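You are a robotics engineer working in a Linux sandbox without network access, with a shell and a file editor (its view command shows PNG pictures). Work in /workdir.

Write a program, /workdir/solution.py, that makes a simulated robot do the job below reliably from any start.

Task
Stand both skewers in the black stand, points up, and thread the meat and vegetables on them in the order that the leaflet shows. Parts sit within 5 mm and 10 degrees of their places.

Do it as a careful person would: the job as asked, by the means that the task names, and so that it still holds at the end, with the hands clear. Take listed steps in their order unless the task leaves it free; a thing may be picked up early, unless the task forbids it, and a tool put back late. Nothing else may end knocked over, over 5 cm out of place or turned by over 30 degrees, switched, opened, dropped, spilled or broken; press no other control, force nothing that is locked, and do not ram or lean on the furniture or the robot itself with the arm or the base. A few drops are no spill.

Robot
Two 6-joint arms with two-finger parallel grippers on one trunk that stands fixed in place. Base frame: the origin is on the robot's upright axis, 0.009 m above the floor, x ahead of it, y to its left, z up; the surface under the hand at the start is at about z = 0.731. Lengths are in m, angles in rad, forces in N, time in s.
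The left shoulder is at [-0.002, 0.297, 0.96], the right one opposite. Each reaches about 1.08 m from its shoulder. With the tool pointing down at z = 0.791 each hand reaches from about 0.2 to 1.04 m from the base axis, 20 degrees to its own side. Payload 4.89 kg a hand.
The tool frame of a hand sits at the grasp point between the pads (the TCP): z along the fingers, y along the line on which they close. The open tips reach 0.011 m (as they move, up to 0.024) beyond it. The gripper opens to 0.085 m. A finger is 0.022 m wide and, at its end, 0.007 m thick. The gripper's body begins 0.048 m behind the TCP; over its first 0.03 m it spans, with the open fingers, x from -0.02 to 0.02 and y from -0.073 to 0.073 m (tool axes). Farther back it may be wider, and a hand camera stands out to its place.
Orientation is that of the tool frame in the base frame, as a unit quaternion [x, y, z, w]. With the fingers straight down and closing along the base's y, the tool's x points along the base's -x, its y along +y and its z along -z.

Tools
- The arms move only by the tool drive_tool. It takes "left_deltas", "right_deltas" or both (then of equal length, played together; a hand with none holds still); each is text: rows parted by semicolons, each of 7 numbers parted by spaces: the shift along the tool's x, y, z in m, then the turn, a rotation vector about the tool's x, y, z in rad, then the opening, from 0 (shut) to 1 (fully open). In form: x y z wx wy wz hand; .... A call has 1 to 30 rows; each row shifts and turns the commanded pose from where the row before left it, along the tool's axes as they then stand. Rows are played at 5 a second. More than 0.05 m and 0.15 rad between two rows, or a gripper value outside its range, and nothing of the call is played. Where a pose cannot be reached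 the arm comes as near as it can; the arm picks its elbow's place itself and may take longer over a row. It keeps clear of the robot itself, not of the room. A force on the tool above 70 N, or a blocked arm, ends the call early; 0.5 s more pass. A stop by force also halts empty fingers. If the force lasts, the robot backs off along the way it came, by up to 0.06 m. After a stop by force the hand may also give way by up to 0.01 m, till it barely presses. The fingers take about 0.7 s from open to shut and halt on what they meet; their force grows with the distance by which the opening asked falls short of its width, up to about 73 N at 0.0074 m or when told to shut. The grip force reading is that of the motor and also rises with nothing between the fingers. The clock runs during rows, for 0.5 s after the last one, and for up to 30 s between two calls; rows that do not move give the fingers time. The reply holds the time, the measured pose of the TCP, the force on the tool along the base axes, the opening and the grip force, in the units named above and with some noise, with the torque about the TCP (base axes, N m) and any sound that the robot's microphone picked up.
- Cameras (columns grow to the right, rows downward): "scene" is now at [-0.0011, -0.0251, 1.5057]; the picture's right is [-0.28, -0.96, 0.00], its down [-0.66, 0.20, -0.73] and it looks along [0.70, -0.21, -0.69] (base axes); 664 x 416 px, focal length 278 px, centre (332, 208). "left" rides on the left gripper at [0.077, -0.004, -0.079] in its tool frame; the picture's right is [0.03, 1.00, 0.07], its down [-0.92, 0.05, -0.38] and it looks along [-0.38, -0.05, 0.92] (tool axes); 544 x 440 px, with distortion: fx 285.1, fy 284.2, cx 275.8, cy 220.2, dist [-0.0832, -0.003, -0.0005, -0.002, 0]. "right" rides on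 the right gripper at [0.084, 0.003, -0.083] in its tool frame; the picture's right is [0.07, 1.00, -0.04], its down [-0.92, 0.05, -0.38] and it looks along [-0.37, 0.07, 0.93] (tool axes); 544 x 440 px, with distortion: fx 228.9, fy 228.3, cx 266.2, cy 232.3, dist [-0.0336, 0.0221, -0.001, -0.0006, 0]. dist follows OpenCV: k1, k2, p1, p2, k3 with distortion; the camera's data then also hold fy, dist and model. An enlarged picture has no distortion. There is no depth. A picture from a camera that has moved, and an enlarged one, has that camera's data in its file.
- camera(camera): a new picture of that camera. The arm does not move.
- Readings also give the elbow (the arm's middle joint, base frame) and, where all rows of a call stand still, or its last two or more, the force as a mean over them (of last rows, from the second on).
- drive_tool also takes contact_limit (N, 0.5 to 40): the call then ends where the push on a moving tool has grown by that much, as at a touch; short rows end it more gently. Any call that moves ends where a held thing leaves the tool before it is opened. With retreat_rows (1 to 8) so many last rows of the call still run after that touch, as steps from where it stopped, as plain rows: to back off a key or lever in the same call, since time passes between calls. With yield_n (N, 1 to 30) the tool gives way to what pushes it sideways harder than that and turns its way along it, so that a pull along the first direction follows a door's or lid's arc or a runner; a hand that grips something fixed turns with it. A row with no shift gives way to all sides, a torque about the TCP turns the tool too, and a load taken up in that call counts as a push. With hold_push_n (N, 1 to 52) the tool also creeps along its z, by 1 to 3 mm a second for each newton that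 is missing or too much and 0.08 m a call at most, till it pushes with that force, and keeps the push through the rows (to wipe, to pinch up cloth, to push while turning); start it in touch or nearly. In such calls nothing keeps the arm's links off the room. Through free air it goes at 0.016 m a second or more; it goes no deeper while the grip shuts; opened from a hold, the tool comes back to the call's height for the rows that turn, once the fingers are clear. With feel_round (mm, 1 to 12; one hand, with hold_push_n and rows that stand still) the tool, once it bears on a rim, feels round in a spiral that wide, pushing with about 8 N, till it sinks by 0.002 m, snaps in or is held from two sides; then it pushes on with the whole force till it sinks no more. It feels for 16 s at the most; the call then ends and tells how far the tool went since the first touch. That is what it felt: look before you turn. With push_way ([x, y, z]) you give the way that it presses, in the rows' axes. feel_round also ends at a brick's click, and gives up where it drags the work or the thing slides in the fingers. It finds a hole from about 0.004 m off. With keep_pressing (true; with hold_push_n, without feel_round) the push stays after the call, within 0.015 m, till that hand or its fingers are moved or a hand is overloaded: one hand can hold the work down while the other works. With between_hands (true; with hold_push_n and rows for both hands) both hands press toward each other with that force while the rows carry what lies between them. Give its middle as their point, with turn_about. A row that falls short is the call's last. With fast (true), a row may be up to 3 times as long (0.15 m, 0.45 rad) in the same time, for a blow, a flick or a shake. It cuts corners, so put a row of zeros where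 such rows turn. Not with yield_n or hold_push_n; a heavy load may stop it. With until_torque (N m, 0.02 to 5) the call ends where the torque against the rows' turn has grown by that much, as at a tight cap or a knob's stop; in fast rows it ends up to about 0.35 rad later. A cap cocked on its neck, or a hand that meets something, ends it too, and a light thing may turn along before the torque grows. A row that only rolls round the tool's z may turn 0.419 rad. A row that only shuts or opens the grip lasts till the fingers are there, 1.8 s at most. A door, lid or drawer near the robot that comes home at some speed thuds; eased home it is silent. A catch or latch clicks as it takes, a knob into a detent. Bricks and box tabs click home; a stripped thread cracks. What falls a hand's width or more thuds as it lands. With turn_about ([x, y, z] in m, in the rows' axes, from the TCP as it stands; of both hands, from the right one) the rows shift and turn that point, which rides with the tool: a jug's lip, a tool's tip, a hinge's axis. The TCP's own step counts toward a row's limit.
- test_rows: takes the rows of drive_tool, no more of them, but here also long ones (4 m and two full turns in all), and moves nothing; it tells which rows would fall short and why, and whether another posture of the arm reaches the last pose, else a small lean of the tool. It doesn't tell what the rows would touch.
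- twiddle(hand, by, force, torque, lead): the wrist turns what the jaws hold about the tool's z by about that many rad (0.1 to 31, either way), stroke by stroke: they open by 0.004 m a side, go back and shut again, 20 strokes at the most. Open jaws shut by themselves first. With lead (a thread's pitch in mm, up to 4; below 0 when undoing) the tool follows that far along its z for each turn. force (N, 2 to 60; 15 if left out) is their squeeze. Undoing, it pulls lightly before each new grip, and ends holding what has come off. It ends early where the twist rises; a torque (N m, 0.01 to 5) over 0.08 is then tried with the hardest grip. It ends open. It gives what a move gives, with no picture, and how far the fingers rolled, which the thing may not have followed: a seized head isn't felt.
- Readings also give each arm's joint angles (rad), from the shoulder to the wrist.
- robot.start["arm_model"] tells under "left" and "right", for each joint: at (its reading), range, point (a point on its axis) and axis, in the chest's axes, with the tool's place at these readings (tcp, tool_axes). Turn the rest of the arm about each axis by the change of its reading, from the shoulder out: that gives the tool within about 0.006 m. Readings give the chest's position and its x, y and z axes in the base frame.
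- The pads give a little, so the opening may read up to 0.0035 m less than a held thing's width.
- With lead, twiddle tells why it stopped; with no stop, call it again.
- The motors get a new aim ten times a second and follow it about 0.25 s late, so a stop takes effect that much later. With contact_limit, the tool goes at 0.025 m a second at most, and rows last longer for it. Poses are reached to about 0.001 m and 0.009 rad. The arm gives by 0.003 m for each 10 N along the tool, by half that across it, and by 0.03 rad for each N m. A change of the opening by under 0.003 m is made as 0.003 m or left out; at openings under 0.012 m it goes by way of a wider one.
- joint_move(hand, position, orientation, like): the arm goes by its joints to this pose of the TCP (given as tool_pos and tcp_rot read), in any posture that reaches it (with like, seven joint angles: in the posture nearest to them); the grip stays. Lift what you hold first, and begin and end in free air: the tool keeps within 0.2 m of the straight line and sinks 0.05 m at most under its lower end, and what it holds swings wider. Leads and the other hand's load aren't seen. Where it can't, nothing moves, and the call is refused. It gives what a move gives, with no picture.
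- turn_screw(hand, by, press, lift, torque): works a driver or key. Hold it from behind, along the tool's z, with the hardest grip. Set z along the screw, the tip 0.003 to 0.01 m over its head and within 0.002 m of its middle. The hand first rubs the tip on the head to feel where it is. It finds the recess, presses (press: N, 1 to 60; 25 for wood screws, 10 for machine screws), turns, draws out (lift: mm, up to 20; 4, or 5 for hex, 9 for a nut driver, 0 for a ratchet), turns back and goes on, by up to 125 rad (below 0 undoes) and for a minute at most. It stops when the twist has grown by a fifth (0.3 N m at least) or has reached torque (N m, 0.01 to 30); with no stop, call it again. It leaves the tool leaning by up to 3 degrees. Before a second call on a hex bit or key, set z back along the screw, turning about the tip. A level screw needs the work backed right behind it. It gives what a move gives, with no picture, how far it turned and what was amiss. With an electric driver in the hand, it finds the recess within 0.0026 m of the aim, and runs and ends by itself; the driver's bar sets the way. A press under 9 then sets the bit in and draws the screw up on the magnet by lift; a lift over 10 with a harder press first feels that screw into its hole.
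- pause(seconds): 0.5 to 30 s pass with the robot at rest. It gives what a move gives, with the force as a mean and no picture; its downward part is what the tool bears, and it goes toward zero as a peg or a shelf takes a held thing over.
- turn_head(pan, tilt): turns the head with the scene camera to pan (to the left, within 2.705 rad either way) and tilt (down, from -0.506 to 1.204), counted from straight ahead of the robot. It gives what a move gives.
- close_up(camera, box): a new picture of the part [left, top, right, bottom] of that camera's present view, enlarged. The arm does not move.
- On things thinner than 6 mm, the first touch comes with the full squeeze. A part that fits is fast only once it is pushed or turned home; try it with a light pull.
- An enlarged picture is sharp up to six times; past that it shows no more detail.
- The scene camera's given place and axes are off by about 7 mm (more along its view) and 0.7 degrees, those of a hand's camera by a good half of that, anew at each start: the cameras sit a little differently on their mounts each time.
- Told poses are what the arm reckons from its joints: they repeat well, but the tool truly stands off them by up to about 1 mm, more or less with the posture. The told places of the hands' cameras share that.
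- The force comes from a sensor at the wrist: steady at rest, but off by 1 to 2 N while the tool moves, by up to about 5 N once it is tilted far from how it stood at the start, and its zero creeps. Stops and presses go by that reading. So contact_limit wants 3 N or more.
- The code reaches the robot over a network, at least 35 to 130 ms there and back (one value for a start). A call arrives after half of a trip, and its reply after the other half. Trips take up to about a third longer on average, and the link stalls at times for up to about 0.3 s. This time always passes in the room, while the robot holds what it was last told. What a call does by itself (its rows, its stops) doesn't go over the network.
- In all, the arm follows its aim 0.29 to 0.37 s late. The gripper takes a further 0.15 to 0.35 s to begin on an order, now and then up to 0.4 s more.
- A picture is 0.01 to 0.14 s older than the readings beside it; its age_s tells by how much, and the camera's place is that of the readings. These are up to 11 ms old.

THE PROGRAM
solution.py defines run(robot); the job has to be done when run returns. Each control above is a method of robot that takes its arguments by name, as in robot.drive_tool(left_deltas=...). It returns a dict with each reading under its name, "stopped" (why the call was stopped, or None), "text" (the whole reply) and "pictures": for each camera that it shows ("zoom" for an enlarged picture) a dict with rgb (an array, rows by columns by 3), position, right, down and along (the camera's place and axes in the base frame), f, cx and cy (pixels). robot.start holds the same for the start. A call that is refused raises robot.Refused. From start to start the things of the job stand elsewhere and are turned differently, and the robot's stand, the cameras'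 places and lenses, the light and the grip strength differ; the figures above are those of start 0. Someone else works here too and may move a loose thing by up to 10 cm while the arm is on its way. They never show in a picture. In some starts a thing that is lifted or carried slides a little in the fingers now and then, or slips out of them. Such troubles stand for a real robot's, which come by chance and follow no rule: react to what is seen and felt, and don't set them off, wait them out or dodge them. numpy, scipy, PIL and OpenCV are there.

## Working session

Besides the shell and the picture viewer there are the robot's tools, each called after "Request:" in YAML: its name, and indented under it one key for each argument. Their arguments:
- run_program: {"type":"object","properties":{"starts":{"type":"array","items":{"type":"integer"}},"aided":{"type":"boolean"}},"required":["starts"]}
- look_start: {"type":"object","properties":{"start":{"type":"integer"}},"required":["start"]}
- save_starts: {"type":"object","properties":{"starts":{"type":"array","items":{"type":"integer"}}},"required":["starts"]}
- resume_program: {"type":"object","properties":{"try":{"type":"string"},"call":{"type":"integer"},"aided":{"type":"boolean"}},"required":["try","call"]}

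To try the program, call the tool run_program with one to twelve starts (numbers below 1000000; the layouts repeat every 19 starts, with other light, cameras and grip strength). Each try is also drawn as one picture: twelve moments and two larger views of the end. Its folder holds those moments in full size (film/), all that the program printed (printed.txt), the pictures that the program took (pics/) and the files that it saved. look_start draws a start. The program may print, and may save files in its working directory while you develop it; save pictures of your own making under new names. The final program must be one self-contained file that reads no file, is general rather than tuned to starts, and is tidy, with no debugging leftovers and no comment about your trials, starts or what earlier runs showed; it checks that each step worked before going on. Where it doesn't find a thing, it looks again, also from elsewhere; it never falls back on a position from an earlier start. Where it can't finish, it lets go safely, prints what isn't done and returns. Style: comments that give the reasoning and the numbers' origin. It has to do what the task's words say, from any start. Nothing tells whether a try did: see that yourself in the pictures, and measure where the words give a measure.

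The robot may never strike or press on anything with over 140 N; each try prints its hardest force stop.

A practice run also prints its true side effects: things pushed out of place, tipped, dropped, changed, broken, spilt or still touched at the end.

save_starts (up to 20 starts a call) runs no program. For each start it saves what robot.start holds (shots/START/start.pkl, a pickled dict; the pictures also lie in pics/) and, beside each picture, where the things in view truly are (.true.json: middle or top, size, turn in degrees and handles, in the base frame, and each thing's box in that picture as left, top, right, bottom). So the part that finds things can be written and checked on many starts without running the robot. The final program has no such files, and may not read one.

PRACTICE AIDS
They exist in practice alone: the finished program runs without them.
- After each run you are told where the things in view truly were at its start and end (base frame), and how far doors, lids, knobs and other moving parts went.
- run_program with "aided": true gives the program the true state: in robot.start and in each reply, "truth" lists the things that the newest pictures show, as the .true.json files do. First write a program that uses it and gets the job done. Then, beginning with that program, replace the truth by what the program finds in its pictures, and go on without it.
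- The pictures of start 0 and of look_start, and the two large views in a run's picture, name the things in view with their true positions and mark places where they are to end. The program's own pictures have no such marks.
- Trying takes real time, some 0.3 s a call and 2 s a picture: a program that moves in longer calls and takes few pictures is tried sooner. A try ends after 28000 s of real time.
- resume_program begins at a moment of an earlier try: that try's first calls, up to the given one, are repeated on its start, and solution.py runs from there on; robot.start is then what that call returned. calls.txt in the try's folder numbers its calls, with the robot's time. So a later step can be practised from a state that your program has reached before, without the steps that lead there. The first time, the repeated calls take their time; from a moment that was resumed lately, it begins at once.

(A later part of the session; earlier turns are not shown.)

```bash
cd /workdir; for d in runs/022*; do echo $d; python - $d/o.txt <<'E'
import sys
for l in open(sys.argv[1]):
    p=l.split()
    print(('\n'+p[0]) if len(p)==1 else '%d|%s>%s%s'%(len(p)-2,p[-3],p[-1],'!!' if '!' in l else ''),end=' ')
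print()
E
done
```

```text
runs/022_start0

tomato 2|-0.2:-0.2/2.0>1.6 3|-0.8:-0.2/3.4>3.2 1|0.0:-0.2/2.4>2.1 3|-0.9:-0.2/2.6>3.3 3|-0.9:-0.2/3.6>3.3 2|-0.2:-0.2/2.5>2.1 3|-0.9:-0.2/3.2>3.0 3|-0.9:-0.2/3.2>3.3 2|-0.4:-0.2/2.1>1.9 2|-0.6:-0.2/3.7>3.9 
kofte 4|-1.1:0.0/3.3>2.9 4|-1.0:0.0/3.7>3.5 3|-0.9:0.0/2.6>2.6 2|-0.4:0.4/2.2>1.7 3|-0.8:0.0/2.6>2.0 4|-1.1:0.0/2.9>3.4 4|-1.0:0.0/4.3>3.8 2|-0.5:0.0/2.0>2.0 5|-1.7:-1.2/3.8>4.0!! 3|-0.9:-0.4/2.8>2.5 
tomato 2|-0.3:0.2/3.0>2.9 1|-0.1:0.6/2.1>1.8 2|-0.4:0.2/3.0>3.4 1|-0.1:0.2/2.3>2.5 2|-0.5:0.2/3.4>3.5 2|-0.6:-0.2/3.9>4.2 1|-0.1:0.2/2.4>2.9 2|-0.4:0.2/3.0>3.4 1|-0.0:0.2/2.4>2.6 2|-0.5:0.2/3.4>4.2 
runs/022_start1

pepper 2|-1.3:-0.4/3.1>3.2 3|-1.5:-0.4/3.0>3.1 2|-1.2:-0.4/3.4>3.4 2|-1.4:-0.4/3.2>3.4 3|-1.5:-0.4/3.5>3.5 2|-1.1:-0.4/3.3>3.9 3|-1.4:-0.4/2.9>3.1 2|-1.2:-0.4/3.7>4.3 3|-1.5:-0.4/3.7>3.1 2|-1.2:-0.4/3.3>3.1 
tomato 2|-0.4:0.3/3.0>2.7 2|-0.6:0.3/3.5>3.2 2|-0.3:0.3/3.3>3.8 2|-0.5:0.3/3.3>3.2 2|-0.4:0.3/3.3>2.9 2|-0.3:0.3/2.9>3.7 2|-0.4:0.3/3.0>3.5 2|-0.5:0.3/3.3>3.7 2|-0.4:0.3/3.1>2.8 2|-0.3:0.3/2.8>3.6 
kofte 3|-0.9:-0.2/2.1>2.3 4|-1.2:-0.2/2.3>2.7 3|-0.9:-0.2/2.2>2.9 4|-1.3:-0.2/2.2>2.4 3|-0.9:-0.6/2.4>2.7 4|-1.0:-0.6/3.0>2.3 5|-1.7:-0.6/3.0>3.2 3|-0.9:-0.2/2.2>1.7 4|-1.2:-0.2/2.0>1.5 4|-1.1:-0.2/2.2>2.0 
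kofte 2|-0.5:0.6/2.3>2.0 2|-0.3:0.2/2.2>2.6 1|0.0:0.6/2.1>0.9 2|-0.3:0.6/2.5>2.4 2|-0.6:0.2/2.7>2.0 2|-0.4:0.2/2.8>3.5 2|-0.4:0.2/2.9>2.4 8|-2.6:-1.8/3.1>3.3!! 7|-2.4:-1.8/3.2>2.8 7|-2.5:-1.8/3.3>2.8 
tomato 1|-0.1:0.7/2.3>1.9 1|-0.2:0.7/3.2>4.0 2|-0.4:0.7/3.6>3.0 2|-0.2:0.7/3.6>3.4 2|-0.2:0.7/2.9>3.6 2|-0.3:0.7/3.2>2.9 2|-0.4:0.7/3.8>3.2 2|-0.2:0.7/3.2>2.7 2|-0.3:0.7/2.8>3.4 1|-0.2:0.7/3.4>3.9 
runs/022_start3

pepper 1|-0.9:-0.1/2.2>2.1 2|-1.4:-0.5/3.7>3.3 1|-0.8:-0.5/2.9>2.8 1|-0.7:-0.1/2.3>2.2 1|-1.0:-0.5/4.4>4.4 1|-0.8:-0.5/2.4>2.6 1|-0.6:-0.5/2.7>2.0 1|-1.0:-0.1/2.0>1.3 2|-1.0:-0.5/3.6>3.2 1|-0.7:-0.5/2.7>2.4 
tomato 3|-0.7:-0.5/3.5>3.6 2|-0.4:-0.2/2.6>2.0 1|-0.0:-0.2/2.1>2.0 3|-0.7:-0.2/3.0>2.6 2|-0.3:-0.2/2.0>2.7 2|-0.2:-0.2/2.3>1.3 3|-1.0:-0.2/3.0>3.5 2|-0.2:-0.2/2.4>2.4 1|-0.1:-0.2/2.0>1.9 3|-0.8:-0.2/2.9>2.5 
kofte 4|-1.1:-0.7/2.7>2.3 4|-1.3:-1.0/3.6>3.7 5|-1.6:-1.0/3.9>4.0 3|-0.8:-0.7/2.1>2.1 4|-1.3:-0.7/3.1>3.2 3|-1.0:-0.7/2.1>2.3 4|-1.3:-1.0/3.8>3.8 4|-1.1:-0.7/2.7>1.8 5|-1.5:-1.0/3.3>3.0 5|-1.6:-0.7/3.3>3.1 
kofte 1|0.2:0.7/3.5>3.7 1|0.2:0.7/3.0>2.7 2|-0.2:0.7/4.0>3.7 1|-0.0:0.7/2.9>2.6 2|-0.3:0.7/3.8>3.5 1|0.1:0.7/2.4>3.1 1|-0.1:1.1/2.8>2.5 1|0.1:0.7/3.7>3.6 1|-0.0:0.7/2.8>3.6 1|0.1:1.1/2.2>2.4 
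tomato 3|-0.8:-0.2/2.8>3.9 2|-0.4:0.2/2.1>2.0 2|-0.5:-0.2/3.7>4.1 1|-0.2:0.2/2.6>3.1 1|-0.1:0.2/2.2>2.1 1|-0.2:0.2/2.0>1.9 2|-0.4:-0.2/3.0>4.0 1|-0.2:0.2/2.3>2.8 1|0.1:0.2/2.0>1.5 2|-0.4:-0.2/3.2>3.5 
```

```bash
cd /workdir && ls dev dev/parts && wc -l dev/parts/*.py
```

```text
dev:
__pycache__
build.py
cal.pkl
cal1.py
cal2.py
cal3.py
cmp.py
col.py
data.py
des.py
kp.py
lf.py
lib0.py
lib1.py
main.py
mt.py
off.py
parts
parts_ctx3
pc1.py
pc2.py
pc3.py
pl1.py
rs.py
sk1.py
sk2.py
sk3.py
sk4.py
st1.py
st2.py
sv1.py
sv2.py
sv3.py
t1.py
v1.py
v2.py
wrap.py

dev/parts:
10_geometry.py
15_things.py
20_robot.py
30_calib.py
40_fit.py
50_find.py
60_table.py
70_plan.py
80_cook.py
   85 dev/parts/10_geometry.py
   71 dev/parts/15_things.py
  190 dev/parts/20_robot.py
   61 dev/parts/30_calib.py
   93 dev/parts/40_fit.py
  182 dev/parts/50_find.py
  140 dev/parts/60_table.py
  101 dev/parts/70_plan.py
  311 dev/parts/80_cook.py
 1234 total
```

```bash
cd /workdir && cat dev/parts/10_geometry.py dev/parts/15_things.py dev/parts/20_robot.py
```

```text
import functools
import itertools
from dataclasses import dataclass, field

import cv2
import numpy as np
from scipy.spatial.transform import Rotation

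MM = 0.001
DEG = np.pi / 180
AHEAD, LEFT, UP = np.eye(3)


# ---------------------------------------------------------------- geometry

def unit(v):
    return v / (np.linalg.norm(v, axis=-1, keepdims=True) + 1e-12)


def rot(vector):
    return Rotation.from_rotvec(vector).as_matrix()


def bearing(v):
    return np.arctan2(v[1], v[0])


def level(angle):
    """The level unit vector with this bearing."""
    return np.array([np.cos(angle), np.sin(angle), 0.0])


def angle_between(a, b):
    return np.arccos(np.clip(unit(a) @ unit(b), -1, 1))


def turn_onto(a, b):
    """The shortest turn that takes direction a to direction b."""
    return rot(unit(np.cross(a, b)) * angle_between(a, b))


def at_height(point, z):
    return np.array([point[0], point[1], z])


def apart(a, b):
    """Distance as seen from above."""
    return np.linalg.norm(np.asarray(a)[..., :2] - np.asarray(b)[..., :2], axis=-1)


@dataclass(eq=False)
class Pose:
    """A place p with axes m (as columns)."""
    p: np.ndarray
    m: np.ndarray = field(default_factory=lambda: np.eye(3))

    def __call__(self, points):
        return np.asarray(points) @ self.m.T + self.p

    def __matmul__(self, other):
        return Pose(self(other.p), self.m @ other.m)

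    def __add__(self, shift):
        return Pose(self.p + shift, self.m)

    @property
    def axis(self):
        return self.m[:, 2]

    def inverse(self):
        return Pose(-self.p @ self.m, self.m.T)


def hand_axes(heading, tilt, roll=np.pi):
    """Fingers tilted from straight down toward a heading; roll pi puts the camera on top."""
    return rot(UP * heading) @ rot(-LEFT * tilt) @ np.diag([-1.0, 1, -1]) @ rot(UP * roll)


def pose_with(axes, tool_point, place):
    """The tool pose with these axes that has its tool_point at this place."""
    return Pose(place - axes @ tool_point, axes)


class Setback(Exception):
    """A step did not work; looking again and repeating it may."""
# ---------------------------------------------------------------- the things of the job

def lump(width, height, rounding, squareness=2.0):
    """Points on a solid about z (sizes in mm) with rounded rims; squareness 2 makes it round."""
    turn, rim = np.linspace(0, 2 * np.pi, 40, endpoint=False), np.linspace(0, np.pi / 2, 7)
    ring = np.column_stack([np.cos(turn), np.sin(turn), 0 * turn])
    ring /= np.linalg.norm(ring, squareness, axis=1, keepdims=True)
    return MM * np.vstack([ring * (width / 2 - rounding * (1 - np.cos(a)))
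                           + side * UP * (height / 2 - rounding * (1 - np.sin(a))) for a in rim for side in (-1, 1)])


# Weights for red, green and blue. Those of a hue sum to zero, so grey in any light gives zero.
REDNESS = np.array([1, -0.5, -0.5])
GREENNESS = np.array([-0.5, 1, -0.5])
YELLOWNESS = np.array([0.8, 0.2, -1])
DARKNESS = -np.ones(3) / 3


@dataclass(eq=False)
class Kind:
    """A kind of food. Each piece is alike above and below, with a 7 mm bore along its z."""
    name: str
    shape: np.ndarray
    girth: float          # the opening at which the pads first feel it, across its flats
    tint: np.ndarray      # scaled so that the skin stands out from the table by about 1
    hue: tuple            # range of the skin's hue in degrees, red being 0
    saturation: tuple     # range of its chroma over the sum of red, green and blue
    square: bool = False

    @property
    def height(self):
        return np.ptp(self.shape[:, 2])

    @property
    def radius(self):
        return apart(self.shape, UP).max()


ONION = Kind("onion", lump(37.8, 16, 2), 38.3 * MM, REDNESS / 0.17, (-46, -3), (0.03, 0.22))
LAMB = Kind("lamb", lump(32.4, 28, 5, 4.1), 33 * MM, REDNESS / 0.3, (-14, 15), (0.17, 0.33), square=True)
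PEPPER = Kind("pepper", lump(31.3, 20, 2.7, 2.6), 32 * MM, GREENNESS / 0.2, (68, 120), (0.1, 0.35), square=True)
TOMATO = Kind("tomato", lump(39.8, 32, 14.5), 35.7 * MM, REDNESS / 0.6, (-16, 24), (0.37, 1))
AUBERGINE = Kind("aubergine", lump(45.3, 26, 1.7), 45.5 * MM, DARKNESS / 0.7 + YELLOWNESS / 0.3, (-180, 180), (0, 0.13))
KOFTE = Kind("kofte", lump(41.5, 24, 9), 39.8 * MM, REDNESS / 0.3, (1, 26), (0.12, 0.27))
KINDS = (ONION, LAMB, PEPPER, TOMATO, AUBERGINE, KOFTE)

# The leaflet's order from the guard up: the lamb shish on the left, the aubergine kebab on the right.
RECIPES = ((ONION, LAMB, PEPPER, LAMB, TOMATO), (AUBERGINE, KOFTE, AUBERGINE, KOFTE, TOMATO))


class Plate:
    """A flat thing with rounded corners (sizes in mm), its long side along y, its origin on the table."""

    def __init__(self, length, width, corner, low, high, tint):
        self.corner, self.top, self.tint = corner * MM, high * MM, tint
        self.core = MM * np.array([width / 2 - corner, length / 2 - corner])
        arc = np.array([self.corner * level(angle) + [*self.core, 0] for angle in np.linspace(0, np.pi / 2, 10)])
        self.shape = np.vstack([arc * [x, y, 0] + UP * z * MM for x in (-1, 1) for y in (-1, 1) for z in (low, high)])


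STAND = Plate(220, 110, 41, 3, 14, DARKNESS / 0.6)
REST = Plate(175, 100, 1, 0, 6, YELLOWNESS / 0.4)
LARGE_BOARD = Plate(268.5, 178.5, 1, 9, 10, -DARKNESS / 0.4)
SMALL_BOARD = Plate(198.5, 178.5, 1, 9, 10, -DARKNESS / 0.4)

# A skewer's z runs toward its point, from the shoulder on which it seats. Parts: from, to, radius.
TANG, HANDLE, GUARD, SHAFT = MM * np.array([[-26, 0, 4], [0, 32, 7.5], [32, 35, 16.5], [35, 198, 2.25]])
SKEWER_ON_REST = 27 * MM
SOCKETS = MM * np.array([[0, 55, 36], [0, -55, 36]])  # their mouths in the stand's frame, left and right

WITHIN_REACH = ((0.5, 1.12), (-1.0, 0.6))  # x and y of the table that a tilted hand can work on
# ---------------------------------------------------------------- cameras and arms

def camera_pose(picture):
    axes = np.column_stack([picture["right"], picture["down"], picture["along"]])
    return Pose(np.array(picture["position"], float), axes)


class View:
    """An enlarged picture. These have no distortion, so a pinhole model is exact."""

    def __init__(self, camera, picture):
        self.camera = camera
        self.rgb = np.ascontiguousarray(picture["rgb"], np.uint8)
        self.told = camera_pose(picture)
        self.f = picture["f"]
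        # The camera's data count from the picture's corner, arrays from a pixel's middle.
        self.centre = np.array([picture["cx"], picture["cy"]]) - 0.5

    @property
    def pose(self):
        return self.told @ self.camera.error

    def pixels(self, points):
        local = self.pose.inverse()(points)
        return local[..., :2] / np.maximum(local[..., 2:], 0.01) * self.f + self.centre

    def rays(self, pixels):
        xy = (np.asarray(pixels, float) - self.centre) / self.f
        return unit(np.concatenate([xy, np.ones_like(xy[..., :1])], -1)) @ self.pose.m.T

    def on_level(self, pixels, z):
        eye, rays = self.pose.p, self.rays(pixels)
        return eye + rays * (z - eye[2]) / rays[..., 2:]

    def scale(self, point):
        """Pixels per metre at this point."""
        return self.f / max(self.pose.inverse()(point)[2], 0.01)

    def shows(self, pixels, margin=0):
        size = np.array(self.rgb.shape[1::-1])
        return ((pixels >= margin) & (pixels < size - 1 - margin)).all(-1)

    def colours(self):
        """The picture divided by its commonest near-grey, so that the table is about (1, 1, 1)."""
        rgb = cv2.GaussianBlur(self.rgb.astype(np.float32), (0, 0), 0.7)
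        some = rgb[::4, ::4].reshape(-1, 3)
        light = some.mean(1)
        grey = (np.ptp(some, axis=1) < 0.36 * light) & (light > 0.55 * np.percentile(light, 75)) & (some.max(1) < 250)
        if grey.sum() < 200:
            return rgb / max(np.median(light), 1)
        return rgb / (np.median(some[grey] / light[grey, None], 0) * np.median(light[grey]))

    def sight(self, tint):
        """This view, and an image that tells how much of a tint each pixel has."""
        return self, self.colours @ np.float32(tint)


class Camera:
    def __init__(self, robot, name, arm=None):
        self.robot, self.name, self.arm = robot, name, arm
        picture = robot.start["pictures"][name]
        self.size = np.array(picture["rgb"].shape[1::-1], float)
        self.f, self.centre = picture["f"], np.array([picture["cx"], picture["cy"]])
        self.mount = self.carrier().inverse() @ camera_pose(picture)
        self.error = Pose(np.zeros(3))

    def carrier(self):
        return self.arm.pose if self.arm else Pose(np.zeros(3))

    def look(self, point, radius):
        """A picture enlarged so far that it just holds a ball of this radius."""
        local = (self.carrier() @ self.mount @ self.error).inverse()(point)
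        depth = max(local[2], 0.01)
        half_rows = self.f * radius * np.linalg.norm(local) / depth ** 2
        half = self.size * np.clip(half_rows / self.size[1], 1 / 12, 1 / 2)  # sharp up to 6 times
        middle = np.clip(local[:2] / depth * self.f + self.centre, half, self.size - half)
        box = [float(v) for v in (*(middle - half), *(middle + half))]
        view = View(self, self.robot.close_up(camera=self.name, box=box)["pictures"]["zoom"])
        if not self.arm:
            self.mount = view.told  # the head may have turned
        return view


class Arm:
    # Link lengths, from the joint axes in robot.start["arm_model"].
    SIDESTEP, UPPER, FORE, CRANK, HAND = 0.134, 0.425, 0.392, 0.100, 0.242
    FULLY_OPEN = 0.085

    def __init__(self, robot, name):
        self.robot, self.name = robot, name
        self.side = 1 if name == "left" else -1
        self.model = robot.start["arm_model"][name]
        self.base = np.add(robot.start["chest position"], self.model["point"][0])
        self.ranges = np.array(self.model["range"])
        self.read(robot.start)
        self.aim, self.opening = self.pose, self.width
        self.camera = Camera(robot, name, self)

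    def read(self, reply):
        def get(key):
            return np.array(reply[f"{self.name}_{key}"], float)
        self.pose = Pose(get("tool_pos"), Rotation.from_quat(get("tcp_rot")).as_matrix())
        self.force, self.angles = get("contact_force"), get("joint angles")
        self.width, self.squeeze = float(get("gripper_width")), float(get("grip_force"))

    def posture(self, pose):
        """Joint angles (elbow up, wrist unflipped) and the wrist's links; None if out of reach."""
        z = pose.axis
        wrist = pose.p - self.HAND * z
        reach = apart(wrist, self.base)
        if reach < 0.2:
            return None
        swivel = bearing(wrist - self.base) + self.side * np.arcsin(self.SIDESTEP / reach)
        out = level(swivel)
        across = np.cross(UP, out)
        crank = unit(np.cross(z, across))
        bend = wrist - self.CRANK * crank
        far, high = (bend - self.base) @ out, (bend - self.base)[2]
        cosine = (far ** 2 + high ** 2 - self.UPPER ** 2 - self.FORE ** 2) / (2 * self.UPPER * self.FORE)
        if abs(cosine) > 0.97:  # a nearly straight elbow follows rows badly
            return None
        elbow = np.arccos(cosine)
        shoulder = np.arctan2(far, high) - np.arctan2(self.FORE * np.sin(elbow), self.UPPER + self.FORE * cosine)
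        roll = np.arctan2(np.cross(crank, pose.m[:, 0]) @ z, -crank @ pose.m[:, 0])
        angles = np.array([-self.side * swivel, shoulder, 0.0, elbow,
                           shoulder + elbow + np.arctan2(crank[2], crank @ out),
                           np.arccos(-self.side * z @ across), self.side * roll])
        margin = np.minimum(angles - self.ranges[:, 0], self.ranges[:, 1] - angles)
        if np.delete(margin, 2).min() < 0.03:  # the third reading is a fixed joint
            return None
        forearm_end = self.base + far * out + high * UP
        forearm = np.sin(shoulder + elbow) * out + np.cos(shoulder + elbow) * UP
        return angles, [wrist, bend, forearm_end, forearm_end - 0.2 * forearm]

    def reaches(self, *poses):
        """Whether all these poses can be had in turn without the wrist unwinding."""
        postures = [self.posture(pose) for pose in poses]
        return all(postures) and np.ptp([angles[6] for angles, _ in postures]) < 2

    def swing(self, pose, splits=3):
        """Go by the joints; both ends have to be in free air."""
        posture = self.posture(pose)
        if not posture:
            raise Setback(f"a place is out of the {self.name} arm's reach")
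        try:
            reply = self.robot.joint_move(hand=self.name, position=pose.p.tolist(), like=posture[0].tolist(),
                                          orientation=Rotation.from_matrix(pose.m).as_quat().tolist())
        except self.robot.Refused as refusal:
            log('refused', splits, refusal)  #dbg
            if not splits:
                raise Setback(f"a move was refused: {refusal}") from None
            # A wide turn of the wrist would let the tool sink too far, half of it does not.
            changes = (self.angles + posture[0]) / 2 - self.model["at"]
            turn = functools.reduce(np.matmul, rot(changes[:, None] * self.model["axis"]))
            self.swing(Pose((self.pose.p + pose.p) / 2, turn @ np.transpose(self.model["tool_axes"])), splits - 1)
            self.swing(pose, splits - 1)
            return
        self.read(reply)
        self.aim = self.pose if reply["stopped"] else pose
        if reply["stopped"]:
            raise Setback(reply["stopped"])

    def drive(self, pose, step=0.04, rest=0, **guards):
        """Go straight in rows of at most this step, then stand for some; tells why it stopped early."""
        shift = pose.p - self.aim.p
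        turn = Rotation.from_matrix(self.aim.m.T @ pose.m).as_rotvec()
        count = int(np.ceil(max(np.linalg.norm(shift) / step, np.linalg.norm(turn) / 0.12, 1)))
        grip = np.clip(self.opening / self.FULLY_OPEN, 0, 1)
        rows = [[*(shift / count @ self.aim.m @ rot(turn * i / count)), *(turn / count), grip] for i in range(count)]
        rows += [[0] * 6 + [grip]] * rest
        for first in range(0, len(rows), 30):
            text = ";".join(" ".join(f"{v:.6f}" for v in row) for row in rows[first:first + 30])
            reply = self.robot.drive_tool(**{f"{self.name}_deltas": text}, **guards)
            self.read(reply)
            if reply["stopped"]:
                self.aim = self.pose  # after a stop, rows count from where the tool stands
                return reply["stopped"]
        self.aim = pose
        return None

    def move(self, pose, **how):
        """Drive where nothing should be in the way."""
        stopped = self.drive(pose, **how)
        if stopped:
            raise Setback(stopped)

    def jaws(self, opening):
        self.opening = opening
        return self.drive(self.aim, rest=4)  # the gripper may begin 0.75 s late
```

```bash
cd /workdir && cat dev/parts/80_cook.py
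```

```text
# ---------------------------------------------------------------- doing the job

# The views for setting a hand's camera right. They see the same place with different parts of the
# picture and rolled both ways, which tells a shift of the camera from a turn. In degrees: heading,
# tilt and roll of the line of sight, how far the camera is turned from it, and then the distance.
SETTING_VIEWS = ((-30, 55, 0, 30, 20, 0.7), (0, 40, -70, -30, 20, 0.38), (0, 40, -70, 30, -25, 0.38),
                 (-30, 40, -140, -30, 20, 0.45), (30, 25, -140, -30, -25, 0.38), (30, 55, 0, -30, 20, 0.7),
                 (0, 40, 70, 30, 20, 0.38), (0, 40, 70, -30, -25, 0.38), (-30, 25, 140, 30, -25, 0.38))
CAMERA_PITCH = 22 * DEG
GENTLE_GRIP = 3.0  # N; ten times a piece's weight, and half of what dents the pepper
TRIES = 6


class Cook:
    def __init__(self, robot):
        self.robot = robot
        self.arms = [Arm(robot, "right"), Arm(robot, "left")]
        self.head = Camera(robot, "scene")
        self.table = Table()
        self.mistaken = []  # kinds and places at which a close look found something else

    # ---- looking about

    def park(self, arm):
        """Up, and out of the head's view and the other arm's way."""
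        if arm.aim.p[2] < self.table.z + TRAVEL - 0.01:
            arm.move(Pose(at_height(arm.aim.p, self.table.z + TRAVEL), arm.aim.m))
        home = Pose(np.array([0.4, 0.55, 1.1] if arm.side > 0 else [0.32, -0.8, 1.1]), hand_axes(0, 0, 0))
        if apart(arm.aim.p, home.p) > 0.01:
            arm.swing(home)

    def locate_stand(self, view):
        stand, fit = next(iter(find_plate(view, STAND, self.table.z)), (None, 0))
        log('stand', fit)  #dbg
        if fit < 0.4:
            raise Setback("the stand is not in sight")
        self.table.plates[STAND] = stand

    def stand_as_seen(self, view):
        """The stand's pose by one view; taken with things in the same view, that camera's error cancels."""
        stand, fit = fit_outline(STAND.shape, self.table.plates[STAND], [view.sight(STAND.tint)], SLIDE_AND_SPIN, 8 * MM)
        log('stand by', view.camera.name, fit, (stand.p - self.table.plates[STAND].p) / MM)  #dbg
        if fit < 0.3:
            raise Setback("the stand is not where it was")
        return stand

    def setting_views(self, arm):
        target = self.table.plates[STAND].p + [0.15, 0.12 * arm.side, 0.09]  # between stand and leaflets
        for heading, tilt, roll, aside, down, distance in SETTING_VIEWS:
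            sight = hand_axes(bearing(target - arm.base) - arm.side * heading * DEG, tilt * DEG, -arm.side * roll * DEG)
            axes = sight @ rot(AHEAD * arm.side * aside * DEG) @ rot(LEFT * (CAMERA_PITCH + down * DEG))
            pose = pose_with(axes, arm.camera.mount.p, target - distance * sight[:, 2])
            if arm.posture(pose):
                arm.swing(pose)
                arm.move(pose)  # so that it stands quite still
                yield arm.camera.look(target, 0.2)
        self.park(arm)

    def get_ready(self):
        """Set the cameras right, and measure the table's height and where the leaflets stand."""
        table = self.table
        for arm in self.arms:
            self.park(arm)
        self.robot.turn_head(pan=-0.2, tilt=0.75)
        self.locate_stand(self.head.look([0.8, -0.2, table.z], 1))
        stand = table.plates[STAND]
        views = [self.head.look(stand.p - 0.08 * AHEAD, 0.2), self.head.look(stand.p + [0.17, 0, 0.13], 0.28)]
        hand_views = [view for arm in self.arms for view in self.setting_views(arm)]
        pairs = matched_features(views + hand_views)
        correct_cameras(views + hand_views, pairs)
        self.locate_stand(views[0])
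        sights = [view.sight(STAND.tint) for view in hand_views]
        table.plates[STAND], fit = fit_outline(STAND.shape, table.plates[STAND], sights, (1, 1, 1, 0, 0, 1), 25 * MM)
        table.z = table.plates[STAND].p[2]
        log('ready', fit, table.plates[STAND].p, len(pairs), [c.error.p / MM for c in (self.head, *(a.camera for a in self.arms))], truth=('stand', table.plates[STAND].p + UP * 0.018))  #dbg
        table.trace_leaflets(pairs)

    def survey(self):
        """Look over the whole table, since things may have been moved."""
        table = self.table
        for arm in self.arms:
            self.park(arm)
        wide = self.head.look([0.8, -0.2, table.z], 0.38)
        parts = [self.head.look([0.8, y, table.z], 0.2) for y in (0.25, -0.2, -0.65)]
        self.locate_stand(wide)
        table.note_plates(wide, (REST, LARGE_BOARD, SMALL_BOARD))
        table.note_loose_things(parts)
        keep('survey', wide=wide, parts=parts, table=table)  #dbg

    # ---- reaching down and letting go

    def lower(self, arm, pose, step=2 * MM):
        """Go on till the hand is there or touches; tells how far short it ended."""
        arm.drive(pose, step=step, contact_limit=4)
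        return np.linalg.norm(arm.aim.p - pose.p)

    def let_go(self, arm, way):
        """Open, draw the fingers back from the shaft, and rise to the gate."""
        arm.jaws(way.opening)
        back = -15 * MM * arm.aim.axis
        arm.move(arm.aim + back, step=8 * MM)
        arm.move(Pose(way.gate.p + back, arm.aim.m))

    # ---- skewers

    def stand_skewer(self, side):
        table = self.table
        plans = []
        for skewer, arm in itertools.product(table.skewers, self.arms):
            hold = hold_on_skewer(table, arm, skewer)
            way = hold and way_into_socket(table, arm, side, hold.pose.inverse() @ skewer)
            if way:
                plans.append((hold.cost + way.cost, skewer, hold))
        if not plans:
            raise Setback("no skewer can be taken")
        _, skewer, hold = min(plans, key=lambda plan: plan[0])
        self.insert(hold.arm, side, self.take_skewer(hold, skewer))

    def take_skewer(self, hold, skewer):
        """Pick it up; gives its pose in the tool's frame."""
        arm = hold.arm
        across = unit(np.cross(skewer.axis, UP))
        arm.swing(hold.gate + 0.22 * across * np.sign(across @ (arm.base - skewer.p)))
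        arm.jaws(hold.opening)
        views = [arm.camera.look(skewer(UP * 0.06), 0.11)]
        arm.move(hold.gate)
        arm.move(hold.pose + 0.07 * UP, rest=1)
        views.append(arm.camera.look(skewer(UP * 0.04), 0.085))
        normals, fits = zip(*(skewer_plane(view, skewer, 12 * MM, 0.12) for view in views))
        keep('take_skewer', views=views, skewer=skewer)  #dbg
        skewer = skewer_in_planes(skewer, [view.pose.p for view in views], normals)
        skewer, contrast = slide_to_handle(views[1], skewer, 12 * MM)
        log('skewer', fits, contrast, skewer.axis, truth=('steel', skewer(UP * 0.086)))  #dbg
        hold = hold_on_skewer(self.table, arm, skewer)
        if contrast < 0.3 or not hold:
            raise Setback("the skewer is not where it was")
        arm.move(hold.pose + 25 * MM * UP)
        short = self.lower(arm, hold.pose, 4 * MM)
        if short > 4 * MM:
            raise Setback("the fingers met something beside the skewer")
        arm.jaws(0)
        log('shut', short, arm.width, arm.squeeze, arm.force)  #dbg
        grip = arm.pose.inverse() @ skewer
        self.check_shaft(arm)
        arm.move(arm.aim + 0.04 * UP, step=0.01)
        arm.move(hold.gate + 0.06 * UP)
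        return grip

    def check_shaft(self, arm):
        if not 2.5 * MM < arm.width < 6.5 * MM:
            raise Setback("the skewer is not in the hand")

    def insert(self, arm, side, grip):
        table = self.table
        way = way_into_socket(table, arm, side, grip)
        if not way:
            raise Setback("the socket is out of reach")
        hover = UP * (12 * MM - TANG[0])
        arm.swing(way.gate)
        arm.move(way.pose + hover, rest=2)
        self.check_shaft(arm)
        near = arm.camera.look(table.plates[STAND].p, 0.13)
        table.plates[STAND] = self.stand_as_seen(near)
        socket = table.socket(side)
        # The pads keep the shaft in the hand's middle plane; the head sees where it is in that plane.
        view = self.head.look(table.plates[STAND].p + 0.1 * UP, 0.14)
        error = self.stand_as_seen(view)(SOCKETS[side]) - socket
        normal, fit = skewer_plane(view, arm.pose @ grip + error, 8 * MM, 0.19)
        held = skewer_in_planes(arm.pose @ grip, [arm.pose.p, view.pose.p - error], [arm.pose.m[:, 1], normal])
        keep('insert', near=near, view=view, held=held, guess=arm.pose @ grip, stand=table.plates[STAND], side=side, tool=arm.pose)  #dbg
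        log('held', fit, (held.p - arm.pose(grip.p)) / MM, held.axis, truth=('steel', held(UP * 0.086)))  #dbg
        seated = pose_with(turn_onto(held.axis, UP) @ arm.aim.m, arm.aim.inverse()(held.p), socket)
        arm.move(seated + UP * (4 * MM - TANG[0]), rest=1)
        self.lower(arm, seated + -5 * MM * UP)
        depth = (arm.pose.p - seated.p)[2]
        log('inserted', depth / MM, arm.force)  #dbg
        if abs(depth) > 4 * MM:
            raise Setback("the skewer did not go into its socket")
        self.let_go(arm, way)
        table.stacks[side] = []

    # ---- food

    def plan_for(self, piece, side):
        """The best hold from which a piece can go straight onto this skewer."""
        holds = []
        for arm in self.arms:
            hold = cheapest(holds_on_piece(self.table, arm, piece))
            way = hold and way_onto_skewer(self.table, arm, side, piece.kind, upright_grip(hold.pose, piece.pose))
            if way:
                hold.cost += way.cost
                holds.append(hold)
        return cheapest(holds)

    def thread_next(self, side):
        kind = RECIPES[side][len(self.table.stacks[side])]
        guesses = [piece for piece in self.table.pieces if piece.kind is kind]
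        if not guesses:
            raise Setback(f"no {kind.name} is in sight")
        guess = max(guesses, key=lambda piece: piece.score - 0.3 * sum(
            wrong is kind and apart(place, piece.pose.p) < 0.02 for wrong, place in self.mistaken))
        piece = self.inspect(guess, side)
        hold = self.plan_for(piece, side)
        if not hold:
            raise Setback(f"the {kind.name} cannot be taken")
        self.thread(hold.arm, side, kind, self.take_piece(hold, piece))

    def inspect(self, guess, side):
        """Measure a piece from two places above it."""
        kind, place = guess.kind, guess.pose.p
        hold = self.plan_for(guess, side)
        if not hold:
            raise Setback(f"the {kind.name} cannot be taken")
        arm = hold.arm
        arm.swing(hold.gate + -0.16 * level(bearing(hold.gate.axis)))
        arm.jaws(0.075)
        views = [arm.camera.look(place, 0.06)]
        arm.swing(hold.gate)
        arm.move(hold.gate)
        views.append(arm.camera.look(place, 0.06))
        piece = measure_piece(views, kind, place)
        keep('inspect', views=views, guess=guess, piece=piece)  #dbg
        log('inspect', kind.name, guess.score, piece.score, piece.pose.axis, truth=(kind.name, piece.pose.p))  #dbg
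        if piece.score < 0.5:
            self.mistaken.append((kind, place))
            raise Setback(f"no {kind.name} is where one seemed to be")
        return self.table.settled(piece)

    def pinch(self, arm, width):
        """Close on soft food. The jaws take no step under 3 mm, so each try begins from farther out."""
        opening = width - 0.3 * MM
        while opening > width - 8 * MM:
            arm.jaws(opening)
            log('pinch', (opening - width) / MM, (arm.width - width) / MM, arm.squeeze)  #dbg
            if arm.squeeze >= GENTLE_GRIP:
                return
            arm.jaws(opening + 4 * MM)
            opening -= min((GENTLE_GRIP + 0.8 - arm.squeeze) / 3.5, 0.9) * MM  # about 3.5 N a millimetre
        raise Setback("the fingers closed on nothing")

    def take_piece(self, hold, piece):
        """Pick it up; gives its pose in the tool's frame."""
        arm, kind = hold.arm, piece.kind
        for other in self.arms:
            if other is not arm:
                self.park(other)
        arm.swing(hold.gate)
        arm.opening = hold.opening
        arm.move(hold.pose + 0.05 * UP, rest=1)
        view = arm.camera.look(piece.pose.p, 0.045)
        pose, fit = fit_outline(kind.shape, piece.pose, [close_sight(view, kind, piece.pose.p)], SLIDE, 6 * MM)
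        log('last look', arm.name, hold.cost, bearing(hold.pose.axis) / DEG, fit, (pose.p - piece.pose.p) / MM, truth=(kind.name, pose.p))  #dbg
        if fit < 0.35:
            raise Setback(f"the {kind.name} is not where it was")
        target = hold.pose + (pose.p - piece.pose.p)
        down = unit(np.cross(np.cross(UP, target.m[:, 1]), target.m[:, 1]))  # as nearly as the pads' plane allows
        arm.move(target + -0.04 * down)
        if self.lower(arm, target, 3 * MM) > 3 * MM:
            raise Setback(f"the fingers met something beside the {kind.name}")
        self.pinch(arm, width_between_pads(piece, target.m))
        grip = upright_grip(arm.pose, pose)
        grip.p[1] = 0  # the pads have pushed it into the middle
        keep('taken', before=view, view=arm.camera.look(arm.pose(grip.p), 0.04), tool=arm.pose, grip=grip, kind=kind.name)  #dbg
        arm.move(arm.aim + 0.04 * UP, step=0.01)
        arm.move(hold.gate)
        return grip

    def thread(self, arm, side, kind, grip):
        table = self.table
        way = way_onto_skewer(table, arm, side, kind, grip)
        if not way:
            raise Setback("the skewer is out of reach")
        aside = way.gate + 0.15 * unit(at_height(arm.base - way.gate.p, 0))
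        arm.swing(aside)
        arm.move(aside)
        far = arm.camera.look(table.plates[STAND].p, 0.14)
        table.plates[STAND] = self.stand_as_seen(far)
        point = table.socket(side) + UP * SHAFT[1]
        arm.swing(way.gate)
        arm.move(pose_with(way.pose.m, grip.p, point + UP * (kind.height / 2 + 15 * MM)), rest=2)
        held = arm.pose @ grip
        view = arm.camera.look(held.p, 0.04)
        keep('hover', far=far, view=view, tool=arm.pose, grip=grip, kind=kind.name, point=point)  #dbg
        mouth, clear = find_bore(view, kind, held)
        shift = at_height((mouth - held.axis) * (kind.height / 2 - 1.5 * MM), 0)
        log('in hand', clear, shift / MM, arm.squeeze, truth=(kind.name, held.p + shift))  #dbg
        if clear < 0.4 or arm.squeeze < 1:
            raise Setback(f"the {kind.name} is not in the hand")
        seated = arm.aim + (table.seat(side) + UP * kind.height / 2 - held.p - shift)
        rise = point - table.seat(side)
        arm.move(seated + (rise + 6 * MM * UP), rest=1)
        if self.lower(arm, seated + (rise - kind.height * UP)) > 0:
            log('missed', (arm.pose.p - seated.p - rise) / MM, arm.force)  #dbg
            raise Setback(f"the point missed the {kind.name}'s bore")
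        if not self.lower(arm, seated + 7 * MM * UP, 5 * MM):
            self.lower(arm, seated + -6 * MM * UP, MM)
        log('seated', (arm.pose.p - seated.p) / MM, arm.force, arm.squeeze)  #dbg
        self.let_go(arm, way)
        table.stacks[side].append(kind)

    def work(self):
        self.get_ready()
        steps = [(self.stand_skewer, side) for side in (0, 1)] + [(self.thread_next, side) for _ in range(5) for side in (0, 1)]
        for step, side in steps:
            self.survey()
            step(side)
        self.survey()


def run(robot):
    Cook(robot).work()
```

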